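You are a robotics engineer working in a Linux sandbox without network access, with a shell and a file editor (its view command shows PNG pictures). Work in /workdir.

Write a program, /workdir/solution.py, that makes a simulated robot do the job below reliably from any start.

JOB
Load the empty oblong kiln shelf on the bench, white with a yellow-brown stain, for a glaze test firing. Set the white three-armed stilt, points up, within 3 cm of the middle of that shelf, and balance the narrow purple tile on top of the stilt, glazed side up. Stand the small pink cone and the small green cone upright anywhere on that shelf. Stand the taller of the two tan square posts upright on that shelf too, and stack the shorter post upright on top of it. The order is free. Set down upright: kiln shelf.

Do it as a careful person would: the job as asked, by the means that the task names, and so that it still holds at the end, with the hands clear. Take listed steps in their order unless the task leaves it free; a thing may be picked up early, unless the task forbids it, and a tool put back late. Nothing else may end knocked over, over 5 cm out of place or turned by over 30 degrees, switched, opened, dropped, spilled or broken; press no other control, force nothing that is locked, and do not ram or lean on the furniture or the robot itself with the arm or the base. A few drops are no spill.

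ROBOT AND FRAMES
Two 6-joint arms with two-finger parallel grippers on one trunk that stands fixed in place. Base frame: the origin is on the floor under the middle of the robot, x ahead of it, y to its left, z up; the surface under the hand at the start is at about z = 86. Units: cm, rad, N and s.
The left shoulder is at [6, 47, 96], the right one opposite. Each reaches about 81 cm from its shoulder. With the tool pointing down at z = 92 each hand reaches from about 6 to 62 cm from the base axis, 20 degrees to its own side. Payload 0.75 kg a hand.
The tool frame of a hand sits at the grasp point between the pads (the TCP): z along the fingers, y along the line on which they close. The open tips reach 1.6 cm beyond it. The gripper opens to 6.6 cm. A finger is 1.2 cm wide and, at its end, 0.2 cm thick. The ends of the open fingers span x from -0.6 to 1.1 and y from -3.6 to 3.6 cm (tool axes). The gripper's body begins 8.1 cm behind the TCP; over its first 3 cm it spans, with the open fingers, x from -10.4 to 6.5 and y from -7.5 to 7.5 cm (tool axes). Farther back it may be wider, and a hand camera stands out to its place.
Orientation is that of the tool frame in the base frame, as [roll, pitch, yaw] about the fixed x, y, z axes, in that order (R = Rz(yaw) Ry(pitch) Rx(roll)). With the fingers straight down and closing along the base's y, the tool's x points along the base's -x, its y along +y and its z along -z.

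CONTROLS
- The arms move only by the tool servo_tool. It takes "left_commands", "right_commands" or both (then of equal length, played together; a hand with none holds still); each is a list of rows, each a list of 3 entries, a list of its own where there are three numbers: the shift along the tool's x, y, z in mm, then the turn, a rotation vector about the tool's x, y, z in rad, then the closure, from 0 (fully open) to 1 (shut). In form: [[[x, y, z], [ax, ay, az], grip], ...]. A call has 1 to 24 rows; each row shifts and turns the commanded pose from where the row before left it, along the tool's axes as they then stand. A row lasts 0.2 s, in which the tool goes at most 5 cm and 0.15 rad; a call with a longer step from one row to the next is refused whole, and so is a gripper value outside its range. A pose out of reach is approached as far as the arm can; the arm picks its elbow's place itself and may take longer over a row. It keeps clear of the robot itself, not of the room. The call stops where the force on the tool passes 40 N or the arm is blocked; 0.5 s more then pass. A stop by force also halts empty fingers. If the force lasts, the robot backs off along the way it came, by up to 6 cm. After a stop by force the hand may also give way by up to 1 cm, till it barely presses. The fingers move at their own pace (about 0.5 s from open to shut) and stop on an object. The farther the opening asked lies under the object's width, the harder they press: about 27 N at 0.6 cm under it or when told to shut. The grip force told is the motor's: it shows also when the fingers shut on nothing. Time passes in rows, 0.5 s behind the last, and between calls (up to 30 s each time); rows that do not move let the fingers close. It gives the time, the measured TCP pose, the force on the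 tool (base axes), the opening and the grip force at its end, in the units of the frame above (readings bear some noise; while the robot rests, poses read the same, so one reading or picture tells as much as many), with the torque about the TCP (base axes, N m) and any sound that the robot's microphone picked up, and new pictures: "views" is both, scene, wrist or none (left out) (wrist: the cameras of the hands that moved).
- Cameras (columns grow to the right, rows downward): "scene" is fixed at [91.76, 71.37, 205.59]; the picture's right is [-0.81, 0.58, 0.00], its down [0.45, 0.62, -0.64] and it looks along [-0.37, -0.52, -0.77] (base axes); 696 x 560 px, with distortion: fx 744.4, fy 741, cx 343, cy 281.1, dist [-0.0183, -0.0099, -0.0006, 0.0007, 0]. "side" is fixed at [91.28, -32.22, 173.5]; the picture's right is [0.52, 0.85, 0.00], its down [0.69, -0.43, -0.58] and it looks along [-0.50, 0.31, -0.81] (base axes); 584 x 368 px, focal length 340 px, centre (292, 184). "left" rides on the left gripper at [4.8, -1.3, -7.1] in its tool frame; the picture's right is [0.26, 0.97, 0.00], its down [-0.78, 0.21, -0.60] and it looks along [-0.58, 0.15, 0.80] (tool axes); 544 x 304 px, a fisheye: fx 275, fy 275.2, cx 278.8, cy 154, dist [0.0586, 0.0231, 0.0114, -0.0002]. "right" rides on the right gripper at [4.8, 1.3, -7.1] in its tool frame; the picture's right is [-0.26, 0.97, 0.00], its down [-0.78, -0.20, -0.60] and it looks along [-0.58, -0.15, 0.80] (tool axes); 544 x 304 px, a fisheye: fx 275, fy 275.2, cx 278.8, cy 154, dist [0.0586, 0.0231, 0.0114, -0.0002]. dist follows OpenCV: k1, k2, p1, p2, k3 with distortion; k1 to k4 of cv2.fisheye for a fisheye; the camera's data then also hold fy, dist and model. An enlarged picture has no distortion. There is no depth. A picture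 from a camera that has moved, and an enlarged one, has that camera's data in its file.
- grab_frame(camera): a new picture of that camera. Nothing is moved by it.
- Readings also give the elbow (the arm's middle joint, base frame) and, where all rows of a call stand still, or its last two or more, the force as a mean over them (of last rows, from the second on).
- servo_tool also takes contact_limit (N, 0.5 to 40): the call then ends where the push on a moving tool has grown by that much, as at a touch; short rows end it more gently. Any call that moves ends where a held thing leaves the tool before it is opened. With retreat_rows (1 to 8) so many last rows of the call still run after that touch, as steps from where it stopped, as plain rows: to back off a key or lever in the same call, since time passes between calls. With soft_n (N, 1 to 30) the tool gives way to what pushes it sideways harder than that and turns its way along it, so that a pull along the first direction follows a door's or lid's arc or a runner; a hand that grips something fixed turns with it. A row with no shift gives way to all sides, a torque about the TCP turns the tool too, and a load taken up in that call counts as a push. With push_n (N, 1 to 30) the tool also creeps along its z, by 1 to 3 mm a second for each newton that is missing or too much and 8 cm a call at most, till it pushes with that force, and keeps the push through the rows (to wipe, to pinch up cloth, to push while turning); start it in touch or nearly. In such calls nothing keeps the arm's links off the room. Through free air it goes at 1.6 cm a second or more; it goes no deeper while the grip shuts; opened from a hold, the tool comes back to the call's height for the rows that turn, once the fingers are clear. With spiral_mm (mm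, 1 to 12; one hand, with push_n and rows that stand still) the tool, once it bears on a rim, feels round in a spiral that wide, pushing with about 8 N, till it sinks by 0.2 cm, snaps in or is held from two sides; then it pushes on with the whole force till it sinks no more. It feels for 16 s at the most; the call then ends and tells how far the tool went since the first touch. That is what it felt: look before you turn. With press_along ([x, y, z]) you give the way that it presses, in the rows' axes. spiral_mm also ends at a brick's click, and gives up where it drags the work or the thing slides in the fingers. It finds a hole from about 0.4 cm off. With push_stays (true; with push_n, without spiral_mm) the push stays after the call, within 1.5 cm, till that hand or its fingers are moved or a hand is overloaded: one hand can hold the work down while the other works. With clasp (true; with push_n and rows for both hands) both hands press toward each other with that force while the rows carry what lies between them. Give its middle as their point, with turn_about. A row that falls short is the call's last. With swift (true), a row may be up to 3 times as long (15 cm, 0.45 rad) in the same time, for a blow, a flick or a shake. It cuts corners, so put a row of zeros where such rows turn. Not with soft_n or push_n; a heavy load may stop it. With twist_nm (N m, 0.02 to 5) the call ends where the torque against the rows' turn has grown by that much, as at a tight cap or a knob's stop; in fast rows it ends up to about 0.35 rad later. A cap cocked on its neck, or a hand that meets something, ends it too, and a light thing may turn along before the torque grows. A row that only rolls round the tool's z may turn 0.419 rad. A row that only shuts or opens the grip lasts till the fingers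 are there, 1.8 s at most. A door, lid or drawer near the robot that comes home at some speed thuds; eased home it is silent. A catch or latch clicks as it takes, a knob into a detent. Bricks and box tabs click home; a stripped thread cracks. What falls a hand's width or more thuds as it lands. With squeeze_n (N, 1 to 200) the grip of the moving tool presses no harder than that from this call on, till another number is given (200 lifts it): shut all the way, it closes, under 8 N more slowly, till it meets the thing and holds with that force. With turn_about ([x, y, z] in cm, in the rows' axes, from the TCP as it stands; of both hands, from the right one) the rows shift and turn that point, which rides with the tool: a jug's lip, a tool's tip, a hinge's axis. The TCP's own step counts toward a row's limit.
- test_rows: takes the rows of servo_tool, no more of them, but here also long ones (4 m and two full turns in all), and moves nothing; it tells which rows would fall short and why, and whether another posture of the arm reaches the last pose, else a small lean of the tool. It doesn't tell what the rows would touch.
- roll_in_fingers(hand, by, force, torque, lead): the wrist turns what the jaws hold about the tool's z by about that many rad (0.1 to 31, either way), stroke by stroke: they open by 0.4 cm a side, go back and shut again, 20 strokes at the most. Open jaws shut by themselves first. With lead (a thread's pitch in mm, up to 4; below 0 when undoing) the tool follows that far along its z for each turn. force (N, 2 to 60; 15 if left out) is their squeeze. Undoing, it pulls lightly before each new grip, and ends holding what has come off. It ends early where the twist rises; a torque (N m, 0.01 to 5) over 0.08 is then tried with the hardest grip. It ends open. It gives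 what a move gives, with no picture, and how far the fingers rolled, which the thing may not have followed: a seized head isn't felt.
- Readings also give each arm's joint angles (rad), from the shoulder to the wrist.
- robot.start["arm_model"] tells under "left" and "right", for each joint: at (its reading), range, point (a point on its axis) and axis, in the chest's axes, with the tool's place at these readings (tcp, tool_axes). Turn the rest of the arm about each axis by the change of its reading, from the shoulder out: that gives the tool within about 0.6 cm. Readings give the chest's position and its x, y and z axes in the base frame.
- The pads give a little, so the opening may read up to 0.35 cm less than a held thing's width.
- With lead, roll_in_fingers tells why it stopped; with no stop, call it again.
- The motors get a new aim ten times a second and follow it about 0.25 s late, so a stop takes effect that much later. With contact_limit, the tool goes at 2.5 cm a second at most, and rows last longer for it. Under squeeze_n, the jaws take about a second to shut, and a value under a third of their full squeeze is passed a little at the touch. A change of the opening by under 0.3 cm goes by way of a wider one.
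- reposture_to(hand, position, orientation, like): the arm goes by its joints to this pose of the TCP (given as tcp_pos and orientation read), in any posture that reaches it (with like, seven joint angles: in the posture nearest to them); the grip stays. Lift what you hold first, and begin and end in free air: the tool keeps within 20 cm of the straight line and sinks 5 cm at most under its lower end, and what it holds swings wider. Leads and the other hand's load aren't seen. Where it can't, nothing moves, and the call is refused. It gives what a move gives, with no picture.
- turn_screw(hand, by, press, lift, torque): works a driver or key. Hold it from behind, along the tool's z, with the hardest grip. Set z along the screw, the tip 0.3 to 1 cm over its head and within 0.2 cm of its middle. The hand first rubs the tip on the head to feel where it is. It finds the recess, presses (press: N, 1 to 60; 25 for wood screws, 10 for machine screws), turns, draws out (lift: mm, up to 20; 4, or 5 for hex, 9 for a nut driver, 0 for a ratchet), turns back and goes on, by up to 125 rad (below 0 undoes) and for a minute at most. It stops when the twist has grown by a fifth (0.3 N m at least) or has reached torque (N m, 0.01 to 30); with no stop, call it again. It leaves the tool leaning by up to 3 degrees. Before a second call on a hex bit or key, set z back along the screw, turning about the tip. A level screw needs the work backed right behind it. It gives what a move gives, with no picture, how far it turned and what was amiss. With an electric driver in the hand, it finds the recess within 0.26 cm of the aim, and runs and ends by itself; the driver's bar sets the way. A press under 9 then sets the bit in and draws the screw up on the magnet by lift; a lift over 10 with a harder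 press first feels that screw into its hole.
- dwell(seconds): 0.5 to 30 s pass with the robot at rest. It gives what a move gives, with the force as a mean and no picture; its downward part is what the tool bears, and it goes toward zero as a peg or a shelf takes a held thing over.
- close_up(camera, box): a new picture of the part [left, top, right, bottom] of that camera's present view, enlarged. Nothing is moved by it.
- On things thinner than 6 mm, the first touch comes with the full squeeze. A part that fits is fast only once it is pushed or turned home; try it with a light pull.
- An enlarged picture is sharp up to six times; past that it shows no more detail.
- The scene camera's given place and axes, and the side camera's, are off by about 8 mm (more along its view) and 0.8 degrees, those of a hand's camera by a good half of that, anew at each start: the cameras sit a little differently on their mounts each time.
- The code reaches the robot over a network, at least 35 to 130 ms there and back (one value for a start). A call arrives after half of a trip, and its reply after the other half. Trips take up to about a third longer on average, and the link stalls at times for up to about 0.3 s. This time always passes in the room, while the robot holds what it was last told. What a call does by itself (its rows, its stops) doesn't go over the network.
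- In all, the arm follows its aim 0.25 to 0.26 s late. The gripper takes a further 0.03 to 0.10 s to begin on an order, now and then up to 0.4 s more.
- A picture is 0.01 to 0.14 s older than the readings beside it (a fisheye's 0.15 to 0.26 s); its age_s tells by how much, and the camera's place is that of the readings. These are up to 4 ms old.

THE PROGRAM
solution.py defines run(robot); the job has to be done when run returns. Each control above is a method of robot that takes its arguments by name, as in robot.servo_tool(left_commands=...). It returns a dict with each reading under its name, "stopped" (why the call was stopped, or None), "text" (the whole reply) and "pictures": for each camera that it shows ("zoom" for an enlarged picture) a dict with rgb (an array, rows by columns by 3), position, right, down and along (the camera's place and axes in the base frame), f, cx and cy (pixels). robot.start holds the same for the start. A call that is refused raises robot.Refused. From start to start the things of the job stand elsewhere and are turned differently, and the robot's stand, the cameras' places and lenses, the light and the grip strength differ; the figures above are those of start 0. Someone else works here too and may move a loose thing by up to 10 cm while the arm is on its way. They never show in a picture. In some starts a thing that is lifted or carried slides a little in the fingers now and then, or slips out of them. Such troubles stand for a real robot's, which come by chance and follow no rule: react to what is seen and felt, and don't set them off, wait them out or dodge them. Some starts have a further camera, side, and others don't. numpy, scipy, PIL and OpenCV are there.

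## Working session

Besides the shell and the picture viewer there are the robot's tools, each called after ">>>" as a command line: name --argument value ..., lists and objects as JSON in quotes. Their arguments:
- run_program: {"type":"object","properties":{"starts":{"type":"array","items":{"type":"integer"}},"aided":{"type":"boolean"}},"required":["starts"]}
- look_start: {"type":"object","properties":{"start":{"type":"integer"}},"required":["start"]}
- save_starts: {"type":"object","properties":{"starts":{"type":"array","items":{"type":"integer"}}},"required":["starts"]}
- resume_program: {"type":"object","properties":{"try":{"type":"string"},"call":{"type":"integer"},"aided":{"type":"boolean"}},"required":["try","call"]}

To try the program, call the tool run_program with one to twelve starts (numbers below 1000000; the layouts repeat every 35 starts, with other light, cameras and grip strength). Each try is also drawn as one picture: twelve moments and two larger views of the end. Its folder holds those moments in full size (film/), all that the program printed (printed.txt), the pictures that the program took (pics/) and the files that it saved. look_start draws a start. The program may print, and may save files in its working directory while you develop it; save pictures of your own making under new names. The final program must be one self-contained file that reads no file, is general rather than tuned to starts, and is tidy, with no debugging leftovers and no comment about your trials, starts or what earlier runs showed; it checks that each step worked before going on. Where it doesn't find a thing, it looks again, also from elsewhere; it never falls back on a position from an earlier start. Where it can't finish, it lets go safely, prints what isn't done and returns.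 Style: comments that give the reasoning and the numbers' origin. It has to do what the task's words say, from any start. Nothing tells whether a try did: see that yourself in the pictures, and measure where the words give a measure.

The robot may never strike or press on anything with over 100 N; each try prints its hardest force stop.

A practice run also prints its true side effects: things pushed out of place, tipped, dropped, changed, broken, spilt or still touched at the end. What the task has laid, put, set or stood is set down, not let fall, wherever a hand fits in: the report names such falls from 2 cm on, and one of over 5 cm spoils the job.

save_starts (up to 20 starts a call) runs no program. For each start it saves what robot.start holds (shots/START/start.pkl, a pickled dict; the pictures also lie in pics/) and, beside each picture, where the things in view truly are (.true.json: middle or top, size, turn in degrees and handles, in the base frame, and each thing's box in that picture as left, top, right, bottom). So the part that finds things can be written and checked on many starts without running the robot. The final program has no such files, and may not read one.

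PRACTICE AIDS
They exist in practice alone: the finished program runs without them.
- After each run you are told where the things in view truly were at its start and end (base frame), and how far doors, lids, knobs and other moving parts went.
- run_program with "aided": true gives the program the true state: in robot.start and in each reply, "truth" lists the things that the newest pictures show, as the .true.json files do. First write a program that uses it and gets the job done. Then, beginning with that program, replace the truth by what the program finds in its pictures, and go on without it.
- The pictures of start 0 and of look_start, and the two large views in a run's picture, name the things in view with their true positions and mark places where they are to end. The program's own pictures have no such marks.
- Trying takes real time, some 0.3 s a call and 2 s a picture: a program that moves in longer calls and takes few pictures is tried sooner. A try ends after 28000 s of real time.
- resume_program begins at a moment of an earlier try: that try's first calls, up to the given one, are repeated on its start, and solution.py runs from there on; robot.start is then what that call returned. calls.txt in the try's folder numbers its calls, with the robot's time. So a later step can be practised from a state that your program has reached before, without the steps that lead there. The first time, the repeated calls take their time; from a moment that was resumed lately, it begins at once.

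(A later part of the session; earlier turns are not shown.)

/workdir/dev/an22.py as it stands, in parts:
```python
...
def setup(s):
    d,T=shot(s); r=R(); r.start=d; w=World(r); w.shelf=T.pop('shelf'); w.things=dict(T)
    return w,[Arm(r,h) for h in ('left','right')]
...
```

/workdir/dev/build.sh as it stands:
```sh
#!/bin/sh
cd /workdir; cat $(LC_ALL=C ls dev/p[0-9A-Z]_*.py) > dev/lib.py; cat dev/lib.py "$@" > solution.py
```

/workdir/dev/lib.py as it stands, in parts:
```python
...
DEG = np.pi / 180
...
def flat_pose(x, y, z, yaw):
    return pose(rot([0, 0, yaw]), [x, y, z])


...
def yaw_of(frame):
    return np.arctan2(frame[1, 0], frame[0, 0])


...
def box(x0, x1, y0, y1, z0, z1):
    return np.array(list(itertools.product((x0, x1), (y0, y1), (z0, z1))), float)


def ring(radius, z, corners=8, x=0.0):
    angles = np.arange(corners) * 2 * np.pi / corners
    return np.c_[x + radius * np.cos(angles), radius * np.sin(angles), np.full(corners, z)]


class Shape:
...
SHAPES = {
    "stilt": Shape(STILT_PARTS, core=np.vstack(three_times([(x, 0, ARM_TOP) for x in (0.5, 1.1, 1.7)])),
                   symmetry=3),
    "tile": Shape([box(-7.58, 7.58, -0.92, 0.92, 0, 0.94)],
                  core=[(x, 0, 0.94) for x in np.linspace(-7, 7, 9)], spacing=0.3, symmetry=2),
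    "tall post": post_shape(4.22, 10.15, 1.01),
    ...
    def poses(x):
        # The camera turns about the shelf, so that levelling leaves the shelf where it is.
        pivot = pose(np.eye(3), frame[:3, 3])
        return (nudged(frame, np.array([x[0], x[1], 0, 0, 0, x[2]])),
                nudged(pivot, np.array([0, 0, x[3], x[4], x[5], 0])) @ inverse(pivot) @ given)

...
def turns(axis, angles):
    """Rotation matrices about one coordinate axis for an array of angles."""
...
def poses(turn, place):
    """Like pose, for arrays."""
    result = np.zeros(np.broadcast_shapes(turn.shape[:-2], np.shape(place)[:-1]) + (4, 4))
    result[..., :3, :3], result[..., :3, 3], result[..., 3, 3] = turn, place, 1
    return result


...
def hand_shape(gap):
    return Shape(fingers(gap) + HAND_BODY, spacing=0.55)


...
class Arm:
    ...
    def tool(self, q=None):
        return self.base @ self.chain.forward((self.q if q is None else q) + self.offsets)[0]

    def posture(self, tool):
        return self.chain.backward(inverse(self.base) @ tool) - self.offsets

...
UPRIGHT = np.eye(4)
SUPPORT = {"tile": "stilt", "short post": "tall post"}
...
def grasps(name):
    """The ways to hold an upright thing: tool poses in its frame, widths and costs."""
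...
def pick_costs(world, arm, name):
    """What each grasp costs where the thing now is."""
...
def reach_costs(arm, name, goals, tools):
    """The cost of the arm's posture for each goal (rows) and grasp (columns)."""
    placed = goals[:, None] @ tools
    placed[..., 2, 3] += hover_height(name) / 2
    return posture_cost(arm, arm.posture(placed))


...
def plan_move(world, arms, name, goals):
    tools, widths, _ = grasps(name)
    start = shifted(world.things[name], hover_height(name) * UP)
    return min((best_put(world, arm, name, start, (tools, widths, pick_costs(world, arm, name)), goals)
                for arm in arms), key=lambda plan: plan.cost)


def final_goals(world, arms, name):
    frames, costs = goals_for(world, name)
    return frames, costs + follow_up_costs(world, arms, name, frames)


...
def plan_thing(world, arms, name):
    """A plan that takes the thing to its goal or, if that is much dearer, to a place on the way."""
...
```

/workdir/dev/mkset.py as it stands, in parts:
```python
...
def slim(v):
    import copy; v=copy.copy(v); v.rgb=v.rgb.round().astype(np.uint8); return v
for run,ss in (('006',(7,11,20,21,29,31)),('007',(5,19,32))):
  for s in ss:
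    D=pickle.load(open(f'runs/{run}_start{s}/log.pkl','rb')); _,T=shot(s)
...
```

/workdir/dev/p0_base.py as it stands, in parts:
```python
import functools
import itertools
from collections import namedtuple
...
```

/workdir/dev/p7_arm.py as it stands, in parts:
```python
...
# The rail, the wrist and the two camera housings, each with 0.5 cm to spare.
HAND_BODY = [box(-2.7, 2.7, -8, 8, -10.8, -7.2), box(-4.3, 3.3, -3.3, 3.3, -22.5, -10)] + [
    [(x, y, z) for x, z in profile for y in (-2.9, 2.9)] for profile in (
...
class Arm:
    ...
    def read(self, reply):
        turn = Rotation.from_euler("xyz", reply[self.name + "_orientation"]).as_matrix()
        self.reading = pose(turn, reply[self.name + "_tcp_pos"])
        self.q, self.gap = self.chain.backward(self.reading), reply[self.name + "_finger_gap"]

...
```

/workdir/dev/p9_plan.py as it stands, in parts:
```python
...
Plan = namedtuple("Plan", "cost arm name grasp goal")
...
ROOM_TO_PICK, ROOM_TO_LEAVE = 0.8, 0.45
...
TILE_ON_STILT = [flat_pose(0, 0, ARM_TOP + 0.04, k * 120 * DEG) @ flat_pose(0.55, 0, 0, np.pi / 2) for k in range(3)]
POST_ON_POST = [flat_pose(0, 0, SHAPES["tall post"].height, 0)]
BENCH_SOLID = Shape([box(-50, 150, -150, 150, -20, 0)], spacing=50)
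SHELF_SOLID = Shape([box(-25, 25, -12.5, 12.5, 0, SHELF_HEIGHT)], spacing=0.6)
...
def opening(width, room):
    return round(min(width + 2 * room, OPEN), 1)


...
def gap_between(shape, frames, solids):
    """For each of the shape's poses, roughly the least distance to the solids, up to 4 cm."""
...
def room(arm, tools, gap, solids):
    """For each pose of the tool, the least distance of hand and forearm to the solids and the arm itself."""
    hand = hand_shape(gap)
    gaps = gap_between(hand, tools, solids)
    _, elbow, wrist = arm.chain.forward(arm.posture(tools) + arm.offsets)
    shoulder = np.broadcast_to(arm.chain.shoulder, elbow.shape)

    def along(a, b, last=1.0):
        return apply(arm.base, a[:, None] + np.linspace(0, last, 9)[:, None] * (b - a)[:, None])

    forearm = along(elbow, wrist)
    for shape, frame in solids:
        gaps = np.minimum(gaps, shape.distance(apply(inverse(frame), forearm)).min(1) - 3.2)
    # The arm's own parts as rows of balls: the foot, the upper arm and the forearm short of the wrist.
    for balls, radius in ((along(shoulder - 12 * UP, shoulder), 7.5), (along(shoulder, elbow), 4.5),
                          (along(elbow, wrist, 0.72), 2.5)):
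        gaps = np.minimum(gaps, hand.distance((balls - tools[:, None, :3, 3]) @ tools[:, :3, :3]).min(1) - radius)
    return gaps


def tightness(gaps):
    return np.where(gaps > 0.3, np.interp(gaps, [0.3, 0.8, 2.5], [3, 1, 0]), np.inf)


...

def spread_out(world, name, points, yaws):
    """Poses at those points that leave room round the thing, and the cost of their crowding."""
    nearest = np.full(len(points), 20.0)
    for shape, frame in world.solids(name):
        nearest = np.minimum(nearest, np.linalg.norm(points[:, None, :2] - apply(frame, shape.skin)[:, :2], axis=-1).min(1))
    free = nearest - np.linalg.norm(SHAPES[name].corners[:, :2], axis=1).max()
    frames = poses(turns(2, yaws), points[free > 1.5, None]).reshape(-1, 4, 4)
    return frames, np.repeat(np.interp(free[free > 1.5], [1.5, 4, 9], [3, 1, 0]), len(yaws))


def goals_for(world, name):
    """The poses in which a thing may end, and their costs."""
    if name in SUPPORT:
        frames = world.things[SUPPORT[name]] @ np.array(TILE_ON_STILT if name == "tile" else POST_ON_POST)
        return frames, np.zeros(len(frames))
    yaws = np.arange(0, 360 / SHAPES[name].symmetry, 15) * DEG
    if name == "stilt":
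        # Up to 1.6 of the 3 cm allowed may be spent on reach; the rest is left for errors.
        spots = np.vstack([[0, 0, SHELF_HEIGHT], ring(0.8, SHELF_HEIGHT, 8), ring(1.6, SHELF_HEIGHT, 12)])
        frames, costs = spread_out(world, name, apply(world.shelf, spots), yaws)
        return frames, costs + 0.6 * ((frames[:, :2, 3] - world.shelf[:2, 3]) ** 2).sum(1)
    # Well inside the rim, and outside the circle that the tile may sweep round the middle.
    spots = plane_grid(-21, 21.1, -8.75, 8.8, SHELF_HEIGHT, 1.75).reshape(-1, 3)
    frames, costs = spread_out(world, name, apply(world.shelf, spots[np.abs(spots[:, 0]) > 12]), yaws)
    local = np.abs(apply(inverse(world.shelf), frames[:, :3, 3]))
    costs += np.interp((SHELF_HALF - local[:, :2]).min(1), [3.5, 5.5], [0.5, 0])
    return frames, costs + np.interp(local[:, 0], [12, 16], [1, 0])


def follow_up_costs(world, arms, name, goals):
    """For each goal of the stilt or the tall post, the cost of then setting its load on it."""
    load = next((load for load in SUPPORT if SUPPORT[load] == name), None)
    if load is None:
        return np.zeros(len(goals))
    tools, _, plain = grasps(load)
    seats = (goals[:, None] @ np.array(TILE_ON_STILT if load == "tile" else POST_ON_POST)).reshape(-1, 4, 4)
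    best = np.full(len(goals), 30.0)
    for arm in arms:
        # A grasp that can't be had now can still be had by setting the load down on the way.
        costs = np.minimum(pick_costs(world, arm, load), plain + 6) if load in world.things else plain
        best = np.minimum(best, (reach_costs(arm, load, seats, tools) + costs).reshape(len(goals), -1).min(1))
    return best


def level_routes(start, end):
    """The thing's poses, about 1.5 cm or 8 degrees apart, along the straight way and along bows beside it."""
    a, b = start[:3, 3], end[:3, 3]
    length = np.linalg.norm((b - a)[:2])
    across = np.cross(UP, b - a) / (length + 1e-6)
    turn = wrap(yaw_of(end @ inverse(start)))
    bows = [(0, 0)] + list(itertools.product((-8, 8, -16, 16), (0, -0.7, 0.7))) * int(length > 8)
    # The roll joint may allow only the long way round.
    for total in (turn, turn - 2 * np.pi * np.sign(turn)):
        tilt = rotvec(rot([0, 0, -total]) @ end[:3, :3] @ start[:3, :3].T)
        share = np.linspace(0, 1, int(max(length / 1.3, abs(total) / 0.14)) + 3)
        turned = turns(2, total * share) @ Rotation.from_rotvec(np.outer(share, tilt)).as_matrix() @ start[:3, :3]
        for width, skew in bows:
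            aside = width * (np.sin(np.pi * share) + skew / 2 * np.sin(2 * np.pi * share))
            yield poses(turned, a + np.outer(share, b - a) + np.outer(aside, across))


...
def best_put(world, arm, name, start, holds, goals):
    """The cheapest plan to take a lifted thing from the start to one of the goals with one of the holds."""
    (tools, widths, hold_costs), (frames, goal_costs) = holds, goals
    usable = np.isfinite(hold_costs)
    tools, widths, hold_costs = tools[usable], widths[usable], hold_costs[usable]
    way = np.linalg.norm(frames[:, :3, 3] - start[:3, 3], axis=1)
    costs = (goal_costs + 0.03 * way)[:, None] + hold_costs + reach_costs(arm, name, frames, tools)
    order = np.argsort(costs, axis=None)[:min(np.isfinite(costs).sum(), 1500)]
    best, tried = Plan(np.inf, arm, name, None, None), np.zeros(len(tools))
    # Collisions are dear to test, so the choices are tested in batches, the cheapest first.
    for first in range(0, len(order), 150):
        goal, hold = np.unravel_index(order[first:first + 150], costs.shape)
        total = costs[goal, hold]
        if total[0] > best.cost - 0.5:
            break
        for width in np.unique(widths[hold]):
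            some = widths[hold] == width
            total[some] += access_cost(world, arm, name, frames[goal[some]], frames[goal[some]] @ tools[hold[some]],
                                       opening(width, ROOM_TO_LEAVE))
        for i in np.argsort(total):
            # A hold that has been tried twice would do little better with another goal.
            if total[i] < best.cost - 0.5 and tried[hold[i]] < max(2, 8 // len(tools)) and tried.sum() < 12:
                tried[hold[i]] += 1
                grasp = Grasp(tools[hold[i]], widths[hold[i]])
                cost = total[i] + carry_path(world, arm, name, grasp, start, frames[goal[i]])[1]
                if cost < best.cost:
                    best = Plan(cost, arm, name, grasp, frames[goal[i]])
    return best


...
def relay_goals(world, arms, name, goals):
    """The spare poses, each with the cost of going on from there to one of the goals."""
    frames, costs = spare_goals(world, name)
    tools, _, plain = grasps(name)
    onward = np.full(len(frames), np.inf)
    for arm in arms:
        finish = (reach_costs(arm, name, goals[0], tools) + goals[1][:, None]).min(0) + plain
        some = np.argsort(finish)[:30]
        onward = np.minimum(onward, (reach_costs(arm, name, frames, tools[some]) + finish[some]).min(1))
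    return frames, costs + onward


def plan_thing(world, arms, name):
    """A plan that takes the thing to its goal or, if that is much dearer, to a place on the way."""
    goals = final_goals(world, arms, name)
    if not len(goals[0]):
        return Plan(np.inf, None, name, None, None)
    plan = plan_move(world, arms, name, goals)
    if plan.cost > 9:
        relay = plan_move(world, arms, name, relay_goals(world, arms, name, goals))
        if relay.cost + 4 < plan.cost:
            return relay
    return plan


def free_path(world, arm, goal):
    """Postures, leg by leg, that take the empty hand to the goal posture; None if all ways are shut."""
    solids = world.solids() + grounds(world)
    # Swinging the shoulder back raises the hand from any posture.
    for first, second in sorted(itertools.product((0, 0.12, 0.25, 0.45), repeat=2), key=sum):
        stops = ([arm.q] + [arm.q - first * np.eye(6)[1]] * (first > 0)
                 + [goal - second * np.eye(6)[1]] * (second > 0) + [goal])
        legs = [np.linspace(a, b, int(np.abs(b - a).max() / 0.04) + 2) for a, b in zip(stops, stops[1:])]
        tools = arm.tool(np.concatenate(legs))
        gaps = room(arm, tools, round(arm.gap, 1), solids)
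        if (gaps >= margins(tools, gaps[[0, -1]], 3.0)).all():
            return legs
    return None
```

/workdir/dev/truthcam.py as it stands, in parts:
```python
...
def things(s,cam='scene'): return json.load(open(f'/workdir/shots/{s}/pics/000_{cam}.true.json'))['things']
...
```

```bash
cd /workdir && python - <<'EOF'
p='dev/p7_arm.py'; s=open(p).read()
s=s.replace("box(-4.3, 3.3, -3.3, 3.3, -22.5, -10)] + [","np.vstack([ring(4.2, -22.5), ring(4.2, -10)])] + [")
open(p,'w').write(s)
p='dev/p9_plan.py'; s=open(p).read()
s=s.replace("(along(elbow, wrist, 0.72), 2.5)","(along(elbow, wrist, 0.64), 2.2)")
open(p,'w').write(s)
EOF
dev/build.sh; cd dev; export OMP_NUM_THREADS=1; (timeout 500 python an22.py A 0 1 2 3 4 > o1.txt 2>&1 &  timeout 500 python an22.py A 29 15 9 11 6 16 > o2.txt 2>&1; wait); cat o1.txt o2.txt
```

```text
0 stil l 8.1 L35 e0.93 h4 | tile l 4.9 L28 e1.19 h3 | tall l 0.9 L0 e1.25 | shor l 1.8 L20 e1.43 | pink r 3.5 L35 e1.18 | gree r 5.4 L41 e1.09 T25 17s
1 stil l 2.1 L10 e1.08 | tile l 3.7 L10 e1.15 h3 | tall l 0.9 L0 e1.44 | shor l 1.8 L0 e1.24 | pink r 1.0 L20 e1.20 | gree r 3.8 L41 e0.98 T13 5s
2 stil r 5.2 L35 e1.14 | tile> r 3.2 L0 e1.13 | tile r 4.9 L35 e1.17 h3 | tall> l 6.3 L20 e1.12 h4 | tall r 6.0 L10 e1.14 | shor> l 0.7 L0 e1.54 | shor r 3.1 L20 e1.18 | pink r 3.9 L41 e1.07 | gree r 6.7 L35 e0.84 h8 T40 12s
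3 stil l 5.8 L41 e1.19 | tile l 4.9 L28 e1.05 h3 | tall l 0.8 L0 e1.19 | shor l 2.0 L10 e1.20 | pink r 1.4 L20 e1.11 | gree r 4.9 L28 e1.23 T20 16s
4 stil l 4.2 L20 e0.98 | tile l 4.1 L20 e1.06 h3 | tall l 0.9 L0 e1.21 | shor l 2.1 L10 e1.16 | pink r 1.0 L28 e1.32 | gree r 3.4 L35 e1.18 T16 20s
29 stil> l 15.0 L0 e1.95 | stil l 15.9 L50 e0.82 | tile> l 5.2 L10 e1.24 | tile l 7.2 L50 e0.92 h3 | tall l 3.2 L20 e1.03 | shor l 3.4 L28 e1.04 | pink r 3.4 L35 e1.10 h3 | gree r 6.1 L41 e0.89 T59 7s
15 stil> l 8.8 L0 e1.81 | stil l 9.9 L46 e0.81 | tile l 7.2 L50 e0.95 h3 | tall l 2.2 L20 e1.18 | shor l 3.1 L28 e1.18 | pink r 2.5 L35 e1.10 | gree r 6.2 L41 e1.12 T40 5s
9 stil> r 9.5 L0 e1.44 | stil> r 8.9 L10 e1.46 | stil> r 8.9 L10 e1.46 | stil> r 8.9 L10 e1.46 | stil> r 8.9 L10 e1.46 | stil> r 8.9 L10 e1.46 | stil> r 8.9 L10 e1.46 | stil> r 8.9 L10 e1.46 | stil> r 8.9 L10 e1.46 | stil> r 8.9 L10 e1.46 | stil> r 8.9 L10 e1.46 T98 9s
11 stil> r 8.1 L10 e1.46 | stil r 8.8 L46 e0.87 | tile r 7.2 L41 e0.85 h3 | tall l 7.6 L35 e0.80 | shor l 5.4 L46 e0.86 | pink r 2.6 L35 e1.10 | gree r 6.7 L35 e1.20 T46 5s
6 stil l 12.6 L41 e0.83 | tile l 6.5 L41 e0.97 h3 | tall l 6.2 L-35 e1.10 | shor l 4.6 L46 e1.14 | pink r 2.6 L35 e1.13 | gree r 5.5 L50 e0.89 T38 8s
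16 stil r 10.0 L50 e0.80 | tile r 6.4 L41 e1.13 h3 | tall r 7.4 L41 e1.27 | shor l 7.3 L50 e0.88 | pink r 4.1 L41 e1.06 | gree r 4.9 L28 e1.03 T40 3s
```

```bash
cd /workdir/dev && cat > an26.py <<'EOF'
from an22 import *
import lib
w,arms=setup(int(sys.argv[1])); name=sys.argv[2]
p=plan_thing(w,arms,name); print(p.cost,p.goal[:3,3],yaw_of(p.goal)); w.things[name]=p.goal
print({k:v[:2,3] for k,v in w.things.items()}, w.shelf[:2,3])
ocp=lib.carry_path; oac=lib.access_cost
def cp(world, arm, name, grasp, start, goal):
    q,c=ocp(world, arm, name, grasp, start, goal)
    print('carry',arm.name,goal[:3,3],'lean',round(np.arcsin(-grasp.tool[2,0])/DEG),'q0',arm.posture(start@grasp.tool),'q1',arm.posture(goal@grasp.tool),c)
    return q,c
def ac(world, arm, name, frames, tools, gap):
    c=oac(world, arm, name, frames, tools, gap); print('access',arm.name,name,len(c),np.isfinite(c).sum(),c.min()); return c
lib.carry_path=cp; lib.access_cost=ac
g=final_goals(w,arms,name); print(len(g[0]),np.sort(g[1])[:5])
print(plan_move(w,arms,name,g).cost)
a=arms[1]; print(pick_costs(w,a,name).reshape(-1,11)); print((reach_costs(a,name,g[0],grasps(name)[0])+g[1][:,None]).min(0).reshape(-1,11))
EOF
OMP_NUM_THREADS=1 timeout 200 python an26.py 9 stilt
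```

```text
9.512443789149112 [ 43.2 -16.   86. ] 0.5235987755982988
{'stilt': array([ 43.2, -16. ]), 'tile': array([ 33.4, -29.3]), 'pink cone': array([ 28.5, -18.6]), 'green cone': array([ 29.9, -43.9]), 'tall post': array([36.6, -0.1]), 'short post': array([35.4, 13.3])} [ 74.  -15.9]
access right tile 198 187 0.0
168 [4.7  4.74 4.93 4.97 4.97]
access left stilt 3 0 inf
access right stilt 106 90 0.0
inf
access right stilt 106 90 0.0
[[ inf  inf 1.16 0.03 0.02 0.32 0.81 1.93  inf  inf  inf]
 [4.29 2.3  1.21  inf  inf  inf  inf  inf  inf  inf  inf]
 [ inf  inf  inf 0.23 0.22 0.56 0.97 2.09  inf  inf  inf]
 [4.43 2.57 1.36  inf  inf  inf  inf  inf  inf  inf  inf]
 [ inf 1.52 0.57 0.38 0.43 0.64 0.94 1.29 1.74 2.28 2.84]
 [1.57 0.94 0.4  0.18 0.22 0.47 1.24 2.21  inf  inf  inf]
 [ inf 2.04 0.76 0.57 0.62 0.84 1.14 1.49 1.85 2.37 2.83]
 [1.77 1.14 0.6  0.39 0.43 0.67 1.75  inf  inf  inf  inf]
 [2.27 1.38 0.7  0.52 0.56 0.77 1.48 2.41  inf  inf  inf]
 [3.66 2.02 0.56 0.11 0.13 0.4  0.95 1.49 1.81 2.66 3.25]
 [2.41 1.58 0.89 0.72 0.76 0.96 1.52 2.44  inf  inf  inf]
 [3.9  2.05 0.68 0.31 0.34 0.62 1.17 1.72 2.05 2.86 3.65]]
[[  inf   inf   inf   inf   inf   inf   inf   inf   inf   inf   inf]
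 [  inf   inf   inf   inf   inf   inf   inf   inf   inf   inf   inf]
 [  inf   inf   inf   inf   inf   inf   inf   inf   inf   inf   inf]
 [  inf   inf   inf   inf   inf   inf   inf   inf   inf   inf   inf]
 [  inf   inf   inf   inf   inf   inf   inf   inf   inf   inf   inf]
 [  inf   inf   inf   inf   inf   inf   inf   inf 10.47  6.83  6.81]
 [  inf   inf   inf   inf   inf   inf   inf   inf   inf   inf   inf]
 [  inf   inf   inf   inf   inf   inf   inf   inf  7.82  6.58  6.66]
 [  inf   inf   inf   inf   inf   inf   inf   inf   inf   inf   inf]
 [  inf   inf   inf   inf   inf   inf   inf   inf   inf   inf   inf]
 [  inf   inf   inf   inf   inf   inf   inf   inf   inf   inf   inf]
 [  inf   inf   inf   inf   inf   inf   inf   inf   inf   inf   inf]]
```

```bash
cd /workdir && python - <<'EOF'
p='dev/p9_plan.py'; s=open(p).read()
s=s.replace('''def spread_out(''','''def all_turns(name, frames, costs):
    """The poses with all their look-alikes, which differ in where a given hold puts the hand."""
    count = SHAPES[name].symmetry
    alike = poses(turns(2, np.arange(count) * 2 * np.pi / count), np.zeros(3))
    return (frames[:, None] @ alike).reshape(-1, 4, 4), np.repeat(costs, count)


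def spread_out(''')
s=s.replace('''POST_ON_POST = [flat_pose(0, 0, SHAPES["tall post"].height, 0)]
''','''SEATS = {"tile": np.array(TILE_ON_STILT), "short post": flat_pose(0, 0, SHAPES["tall post"].height, 0)[None]}
''')
s=s.replace('''world.things[SUPPORT[name]] @ np.array(TILE_ON_STILT if name == "tile" else POST_ON_POST)''','''world.things[SUPPORT[name]] @ SEATS[name]''')
s=s.replace('''    seats = (goals[:, None] @ np.array(TILE_ON_STILT if load == "tile" else POST_ON_POST)).reshape(-1, 4, 4)
''','''    seats, _ = all_turns(load, (goals[:, None] @ SEATS[load]).reshape(-1, 4, 4), 0)
''')
s=s.replace('''    (tools, widths, hold_costs), (frames, goal_costs) = holds, goals
''','''    (tools, widths, hold_costs), (frames, goal_costs) = holds, all_turns(name, *goals)
''')
s=s.replace('''    tools, _, plain = grasps(name)
    onward = np.full(len(frames), np.inf)
    for arm in arms:
        finish = (reach_costs(arm, name, goals[0], tools) + goals[1][:, None]).min(0) + plain
''','''    (tools, _, plain), (ends, end_costs) = grasps(name), all_turns(name, *goals)
    onward = np.full(len(frames), np.inf)
    for arm in arms:
        finish = (reach_costs(arm, name, ends, tools) + end_costs[:, None]).min(0) + plain
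''')
open(p,'w').write(s)
EOF
dev/build.sh; cd dev; export OMP_NUM_THREADS=1; (timeout 560 python an22.py A $(seq 0 17) > o1.txt 2>&1 &  timeout 560 python an22.py A $(seq 18 34) > o2.txt 2>&1; wait); cat o1.txt o2.txt
```

```text
0 stil l 6.1 L20 e0.79 | tile l 4.9 L28 e1.17 h3 | tall l 0.8 L0 e1.25 | shor l 1.8 L20 e1.46 | pink r 3.5 L35 e1.18 | gree r 5.4 L41 e1.09 T22 20s
1 stil l 1.9 L20 e1.30 | tile l 3.7 L10 e1.20 h3 | tall l 0.7 L0 e1.44 | shor l 1.7 L0 e1.23 | pink r 1.0 L20 e1.20 | gree r 3.8 L41 e0.98 T13 10s
2 stil r 5.2 L35 e1.14 | tile r 5.8 L-25 e0.96 h3 | tall r 6.0 L35 e1.60 | shor r 3.8 L28 e1.28 | pink r 3.9 L41 e1.07 | gree> r 2.4 L0 e2.20 | gree> r 2.3 L0 e2.20 | gree> r 2.3 L0 e2.20 | gree> r 2.3 L0 e2.20 | gree> r 2.3 L0 e2.20 | gree> r 2.3 L0 e2.20 T39 30s
3 stil l 5.8 L35 e1.13 | tile l 5.3 L35 e1.13 h3 | tall l 0.8 L0 e1.19 | shor l 2.0 L10 e1.20 | pink r 1.4 L20 e1.11 | gree r 4.9 L28 e1.23 T20 21s
4 stil l 3.8 L28 e1.21 h3 | tile l 4.1 L20 e1.06 h3 | tall l 0.5 L10 e1.42 | shor l 2.1 L10 e1.21 | pink r 1.0 L28 e1.32 | gree r 3.4 L35 e1.18 T15 20s
5 stil l 5.7 L35 e1.09 | tile l 4.9 L28 e1.00 h3 | tall l 2.4 L20 e1.17 | shor l 2.6 L28 e1.17 | pink r 1.6 L20 e1.18 | gree r 3.1 L35 e1.08 T20 6s
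6 stil l 9.6 L46 e0.90 | tile l 6.7 L46 e1.04 h3 | tall l 5.3 L35 e1.08 | shor l 4.6 L46 e1.18 | pink r 2.6 L35 e1.13 | gree r 5.5 L50 e0.89 T34 12s
7 stil r 4.3 L35 e1.14 | tile r 4.6 L28 e1.10 h3 | tall l 3.9 L35 e1.16 | shor l 3.5 L41 e1.12 | pink r 1.7 L20 e1.14 | gree r 4.8 L35 e1.15 T23 6s
8 stil l 2.5 L20 e1.03 h3 | tile l 4.2 L20 e1.14 h3 | tall l 0.6 L10 e1.42 | shor l 2.1 L10 e1.21 | pink r 1.9 L20 e1.09 | gree r 5.4 L41 e0.92 T17 8s
9 stil> r 9.5 L0 e1.46 | stil r 9.7 L46 e0.88 | tile r 8.0 L46 e0.88 h3 | tall r 5.1 L20 e1.21 | shor r 4.4 L41 e1.50 | pink r 4.2 L41 e1.12 | gree r 6.6 L-35 e1.16 T47 10s
10 stil l 4.3 L35 e1.18 h3 | tile l 4.7 L28 e1.14 h3 | tall l 1.1 L10 e1.11 | shor l 2.4 L20 e1.15 | pink r 2.3 L35 e1.11 | gree r 5.8 L46 e0.98 T21 7s
11 stil> r 8.0 L10 e1.22 | stil r 8.8 L46 e0.87 | tile r 7.2 L41 e0.85 h3 | tall l 4.9 L41 e1.22 | shor l 4.0 L46 e1.16 | pink r 2.6 L35 e1.10 | gree r 6.7 L35 e1.20 T42 10s
12 stil r 4.1 L28 e1.12 | tile r 4.6 L20 e1.06 h3 | tall l 3.1 L28 e1.13 | shor l 3.5 L35 e1.11 | pink r 1.0 L10 e1.51 | gree r 2.2 L20 e1.05 T18 8s
13 stil l 1.4 L20 e1.14 | tile l 3.9 L20 e1.30 h3 | tall l 1.5 L0 e1.21 | shor l 2.0 L10 e1.22 | pink l 2.0 L35 e1.13 | gree> r 1.0 L0 e1.76 | gree l 5.6 L35 e1.21 h6 T17 19s
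14 stil l 5.1 L28 e0.94 | tile l 4.0 L28 e1.11 h3 | tall l 1.7 L10 e1.33 | shor l 1.9 L10 e1.11 | pink r 0.7 L0 e1.15 | gree r 2.4 L35 e1.25 T16 17s
15 stil l 10.4 L46 e0.81 | tile l 7.2 L50 e0.95 h3 | tall l 2.1 L20 e1.18 | shor l 3.0 L28 e1.18 | pink r 2.5 L35 e1.10 | gree r 6.2 L41 e1.12 T31 9s
16 stil r 7.6 L41 e0.98 | tile r 6.4 L46 e1.11 h3 | tall r 5.6 L41 e1.27 | shor l 5.8 L50 e0.88 | pink r 4.1 L41 e1.06 | gree r 4.9 L28 e1.03 T34 5s
17 stil l 5.7 L41 e1.06 | tile l 5.4 L35 e1.22 h3 | tall l 2.7 L20 e1.14 | shor l 2.8 L28 e1.14 | pink l 1.8 L28 e1.08 | gree r 4.7 L41 e0.97 T23 7s
18 stil l 3.0 L20 e1.01 | tile l 4.0 L20 e1.16 h3 | tall l 1.5 L10 e1.21 | shor l 2.3 L20 e1.24 | pink r 1.3 L20 e1.15 | gree r 2.8 L41 e1.11 T15 7s
19 stil l 1.7 L10 e1.11 | tile l 3.8 L10 e1.18 h3 | tall l 0.8 L0 e1.36 | shor l 1.8 L10 e1.35 | pink l 1.8 L28 e1.16 | gree l 5.6 L41 e1.15 T15 9s
20 stil r 4.4 L35 e1.15 | tile r 5.3 L28 e1.02 h3 | tall r 7.8 L28 e0.96 | shor l 7.3 L50 e0.74 | pink r 2.4 L20 e1.13 | gree r 4.7 L28 e1.10 T32 5s
21 stil l 3.4 L28 e1.15 | tile l 4.1 L20 e1.13 h3 | tall l 2.3 L20 e1.18 | shor l 3.0 L20 e0.94 | pink l 1.8 L28 e1.18 | gree r 5.2 L46 e0.84 T20 8s
22 stil l 6.1 L35 e0.89 | tile l 4.8 L35 e1.20 h3 | tall l 1.9 L10 e1.10 | shor l 2.0 L20 e1.13 | pink r 2.0 L35 e1.21 | gree r 4.9 L46 e0.94 T22 6s
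23 stil r 4.0 L35 e1.11 | tile r 5.0 L35 e1.24 h3 | tall l 4.5 L35 e1.08 | shor l 4.0 L46 e1.18 | pink r 1.5 L-12 e1.14 | gree r 3.0 L28 e1.13 T22 9s
24 stil l 7.1 L35 e1.23 | tile l 7.5 L41 e1.31 h3 | tall l 1.1 L0 e1.21 | shor l 2.0 L10 e1.22 | pink r 2.0 L35 e1.16 | gree r 6.7 L41 e0.92 T26 15s
25 stil r 3.0 L20 e1.04 | tile r 4.2 L20 e1.22 h3 | tall r 8.8 L50 e1.17 | shor r 6.5 L50 e0.99 | pink r 0.7 L0 e1.41 | gree r 2.1 L20 e1.14 T25 4s
26 stil r 4.4 L28 e1.03 | tile r 4.4 L28 e1.23 h3 | tall l 1.0 L10 e1.07 | shor l 2.2 L20 e1.12 | pink r 0.9 L10 e1.27 | gree r 3.8 L41 e1.13 T17 11s
27 stil r 4.4 L28 e1.02 | tile r 4.8 L28 e1.17 h3 | tall l 6.2 L41 e1.03 | shor l 4.9 L50 e1.09 | pink r 0.8 L0 e1.43 | gree r 1.2 L20 e1.27 T22 8s
28 stil r 3.3 L28 e1.17 | tile r 4.5 L20 e1.17 h3 | tall l 7.4 L46 e0.97 | shor r 4.8 L46 e0.91 | pink r 0.9 L0 e1.19 | gree r 2.9 L35 e1.13 T24 5s
29 stil l 16.6 L50 e0.82 | tile> l 5.2 L10 e1.18 | tile> l 5.1 L10 e1.15 | tile> l 5.1 L10 e1.15 | tile> l 5.1 L10 e1.15 | tile> l 5.1 L10 e1.15 | tile> l 5.1 L10 e1.15 | tile> l 5.1 L10 e1.15 | tile> l 5.1 L10 e1.15 | tile> l 5.1 L10 e1.15 | tile> l 5.1 L10 e1.15 T67 9s
30 stil l 1.8 L20 e1.14 | tile l 3.8 L10 e1.06 h3 | tall l 0.5 L10 e1.68 | shor l 1.8 L0 e1.29 | pink r 1.6 L20 e1.06 | gree r 5.9 L41 e0.96 T16 17s
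31 stil l 5.1 L41 e1.13 | tile l 5.1 L35 e1.13 h3 | tall l 3.8 L28 e1.11 | shor l 4.0 L35 e1.09 | pink r 1.4 L35 e1.16 | gree r 3.7 L41 e1.03 T23 11s
32 stil l 4.2 L35 e1.12 | tile l 4.8 L28 e1.10 h3 | tall l 3.0 L20 e1.09 | shor l 3.1 L28 e1.09 | pink l 2.1 L28 e1.16 | gree r 3.8 L41 e1.00 T21 9s
33 stil l 6.2 L35 e0.99 | tile r 6.8 L46 e0.92 h3 | tall l 0.9 L10 e1.17 | shor l 2.3 L20 e1.20 | pink r 1.2 L10 e1.17 | gree r 3.9 L35 e1.10 T21 21s
34 stil l 2.2 L20 e1.14 | tile l 3.9 L20 e1.17 h3 | tall l 0.7 L10 e1.56 | shor l 2.0 L0 e1.15 | pink r 0.8 L10 e1.31 | gree r 2.1 L28 e1.17 T12 10s
```

```bash
cd /workdir && python - <<'EOF'
p='dev/p9_plan.py'; s=open(p).read()
a=s.index("def follow_up_costs("); b=s.index("def level_routes(")
s=s[:a]+'''def follow_up_costs(world, arms, name, goals):
    """For each goal of the stilt or the tall post, the cost of then setting its load on it."""
    load = next((load for load in SUPPORT if SUPPORT[load] == name), None)
    if load is None:
        return np.zeros(len(goals))
    (tools, widths, plain), (seats, _) = grasps(load), all_turns(load, SEATS[load], 0)
    fit = tightness(gap_between(hand_shape(opening(widths[0], ROOM_TO_LEAVE)), (seats[:, None] @ tools).reshape(-1, 4, 4),
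                                [(SHAPES[name], UPRIGHT)])).reshape(len(seats), -1)
    best = np.full(len(goals), 30.0)
    for arm in arms:
        # A grasp that can't be had now can still be had by setting the load down on the way.
        costs = np.minimum(pick_costs(world, arm, load), plain + 6) if load in world.things else plain
        for seat, tight in zip(seats, fit):
            some = np.isfinite(tight + costs)
            best = np.minimum(best, (reach_costs(arm, load, goals @ seat, tools[some]) + (tight + costs)[some]).min(1))
    return best - best.min()


'''+s[b:]
a=s.index("def plan_thing("); b=s.index("def free_path(")
s=s[:a]+'''def plan_thing(world, arms, name):
    """A plan that takes the thing to its goal or, if that is much dearer, to a place on the way."""
    goals = final_goals(world, arms, name)
    if not len(goals[0]):
        return Plan(np.inf, None, name, None, None)
    plan = plan_move(world, arms, name, goals)
    if plan.cost > 8:
        relay = plan_move(world, arms, name, relay_goals(world, arms, name, goals))
        if relay.cost < plan.cost:
            later = copy.copy(world)
            later.things = {**world.things, name: relay.goal}
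            if plan_move(later, arms, name, goals).cost + 4 < plan.cost:
                return relay
    return plan


'''+s[b:]
open(p,'w').write(s)
p='dev/p0_base.py'; s=open(p).read()
s=s.replace("import functools\n","import copy\nimport functools\n")
open(p,'w').write(s)
EOF
dev/build.sh; cd dev; export OMP_NUM_THREADS=1; (timeout 560 python an22.py A 2 29 9 11 15 6 20 25 13 28 16 > o1.txt 2>&1 &  timeout 560 python an22.py B 2 29 9 11 15 6 20 25 13 28 16 > o2.txt 2>&1; wait); cat o1.txt; echo; cat o2.txt
```

```text
2 stil r 3.2 L35 e1.14 | tile r 5.8 L-25 e0.96 h3 | tall r 3.6 L35 e1.60 | shor r 3.8 L28 e1.28 | pink r 3.9 L41 e1.07 | gree r 9.9 L41 e0.86 h12 T30 16s
29 stil l 7.2 L50 e0.82 | tile> l 5.2 L10 e1.18 | tile l 9.3 L46 e0.80 h3 | tall l 1.3 L28 e1.10 | shor l 3.7 L35 e1.08 | pink r 3.4 L35 e1.10 h3 | gree r 6.1 L41 e0.89 T36 11s
9 stil> r 5.1 L0 e1.46 | stil r 5.3 L46 e0.88 | tile r 8.0 L46 e0.88 h3 | tall r 1.3 L20 e1.21 | shor r 4.4 L41 e1.50 | pink r 4.2 L41 e1.12 | gree r 6.6 L-35 e1.16 T35 8s
11 stil> r 4.7 L10 e1.22 | stil r 5.5 L46 e0.87 | tile r 7.2 L41 e0.85 h3 | tall l 2.8 L41 e1.22 | shor l 4.0 L46 e1.16 | pink r 2.6 L35 e1.10 | gree r 6.7 L35 e1.20 T34 9s
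15 stil l 6.7 L46 e0.81 | tile l 7.2 L50 e0.95 h3 | tall l 1.1 L20 e1.18 | shor l 3.0 L28 e1.18 | pink r 2.5 L35 e1.10 | gree r 6.2 L41 e1.12 T27 7s
6 stil l 6.2 L46 e0.92 | tile l 6.8 L46 e1.02 h3 | tall l 3.2 L41 e1.23 | shor l 4.6 L46 e1.17 | pink r 2.6 L35 e1.13 | gree r 5.5 L50 e0.89 T29 11s
20 stil r 2.8 L35 e1.15 | tile r 5.3 L28 e1.02 h3 | tall r 2.4 L28 e0.96 | shor l 7.3 L50 e0.74 | pink r 2.4 L20 e1.13 | gree r 4.7 L28 e1.10 T25 4s
25 stil r 1.8 L20 e1.03 | tile r 4.3 L20 e1.10 h3 | tall r 5.4 L50 e1.17 | shor r 6.5 L50 e0.99 | pink r 0.7 L0 e1.41 | gree r 2.1 L20 e1.14 T21 3s
13 stil l 0.9 L20 e1.14 | tile l 3.9 L20 e1.30 h3 | tall l 1.0 L0 e1.21 | shor l 2.0 L10 e1.22 | pink l 2.0 L35 e1.13 | gree> r 1.0 L0 e1.76 | gree l 5.6 L35 e1.21 h6 T17 26s
28 stil r 2.3 L28 e1.17 | tile r 4.5 L20 e1.17 h3 | tall l 4.6 L46 e0.97 | shor r 4.8 L46 e0.91 | pink r 0.9 L0 e1.19 | gree r 2.9 L35 e1.13 T20 5s
16 stil r 4.7 L46 e1.02 | tile r 5.8 L41 e1.10 h3 | tall r 2.2 L41 e1.27 | shor l 5.8 L50 e0.88 | pink r 4.1 L41 e1.06 | gree r 4.9 L28 e1.03 T27 4s

2 stil r 3.2 L35 e1.14 | tile r 5.8 L-25 e0.96 h3 | pink r 1.4 L10 e1.18 | gree r 4.0 L35 e1.13 | tall r 4.6 L46 e1.09 | shor r 5.5 L46 e0.89 T24 6s
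29 stil l 7.2 L50 e0.82 | tile> l 5.2 L10 e1.18 | tile l 9.3 L46 e0.80 h3 | pink r 3.4 L35 e1.10 h3 | gree r 6.1 L41 e0.89 | tall l 1.3 L28 e1.10 | shor l 3.7 L35 e1.08 T36 11s
9 stil> r 5.1 L0 e1.46 | stil r 5.3 L46 e0.88 | tile r 8.0 L46 e0.88 h3 | pink r 1.4 L10 e1.09 | gree r 3.9 L35 e1.05 | tall r 4.1 L35 e1.11 | shor r 4.5 L46 e1.21 T32 7s
11 stil> r 4.7 L10 e1.22 | stil r 5.5 L46 e0.87 | tile r 7.2 L41 e0.85 h3 | pink r 2.6 L35 e1.10 | gree r 5.7 L46 e0.87 | tall l 5.0 L46 e1.04 | shor l 5.1 L50 e0.96 T36 7s
15 stil l 6.7 L46 e0.81 | tile l 7.2 L50 e0.95 h3 | pink l 2.3 L35 e1.17 | gree r 2.5 L35 e1.10 | tall l 2.4 L20 e1.18 | shor l 3.0 L28 e1.18 T24 7s
6 stil l 6.2 L46 e0.92 | tile l 6.8 L46 e1.02 h3 | pink r 2.6 L35 e1.13 | gree r 5.5 L50 e0.89 | tall l 3.2 L41 e1.23 | shor l 4.6 L46 e1.17 T29 11s
20 stil r 2.8 L35 e1.15 | tile r 5.3 L28 e1.02 h3 | pink r 2.4 L20 e1.13 | gree r 2.8 L28 e1.11 | tall r 5.1 L41 e1.15 | shor> l 2.0 L10 e1.22 | shor r 4.7 L46 e1.09 T25 9s
25 stil r 1.8 L20 e1.03 | tile r 4.3 L20 e1.10 h3 | pink r 0.7 L0 e1.41 | gree r 2.1 L20 e1.14 | tall r 5.4 L50 e1.17 | shor r 6.5 L50 e0.99 T21 3s
13 stil l 0.9 L20 e1.14 | tile l 3.9 L20 e1.30 h3 | pink l 1.6 L10 e1.55 | gree r 4.5 L41 e0.84 | tall l 3.0 L20 e1.17 | shor l 3.0 L28 e1.16 T17 11s
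28 stil r 2.3 L28 e1.17 | tile r 4.5 L20 e1.17 h3 | pink r 0.9 L0 e1.19 | gree r 2.9 L35 e1.13 | tall l 4.6 L46 e0.97 | shor r 4.8 L46 e0.91 T20 5s
16 stil r 4.7 L46 e1.02 | tile r 5.8 L41 e1.10 h3 | pink r 2.6 L28 e1.09 | gree r 4.1 L41 e1.06 | tall r 5.5 L46 e1.03 | shor l 6.2 L50 e0.77 T29 4s
```

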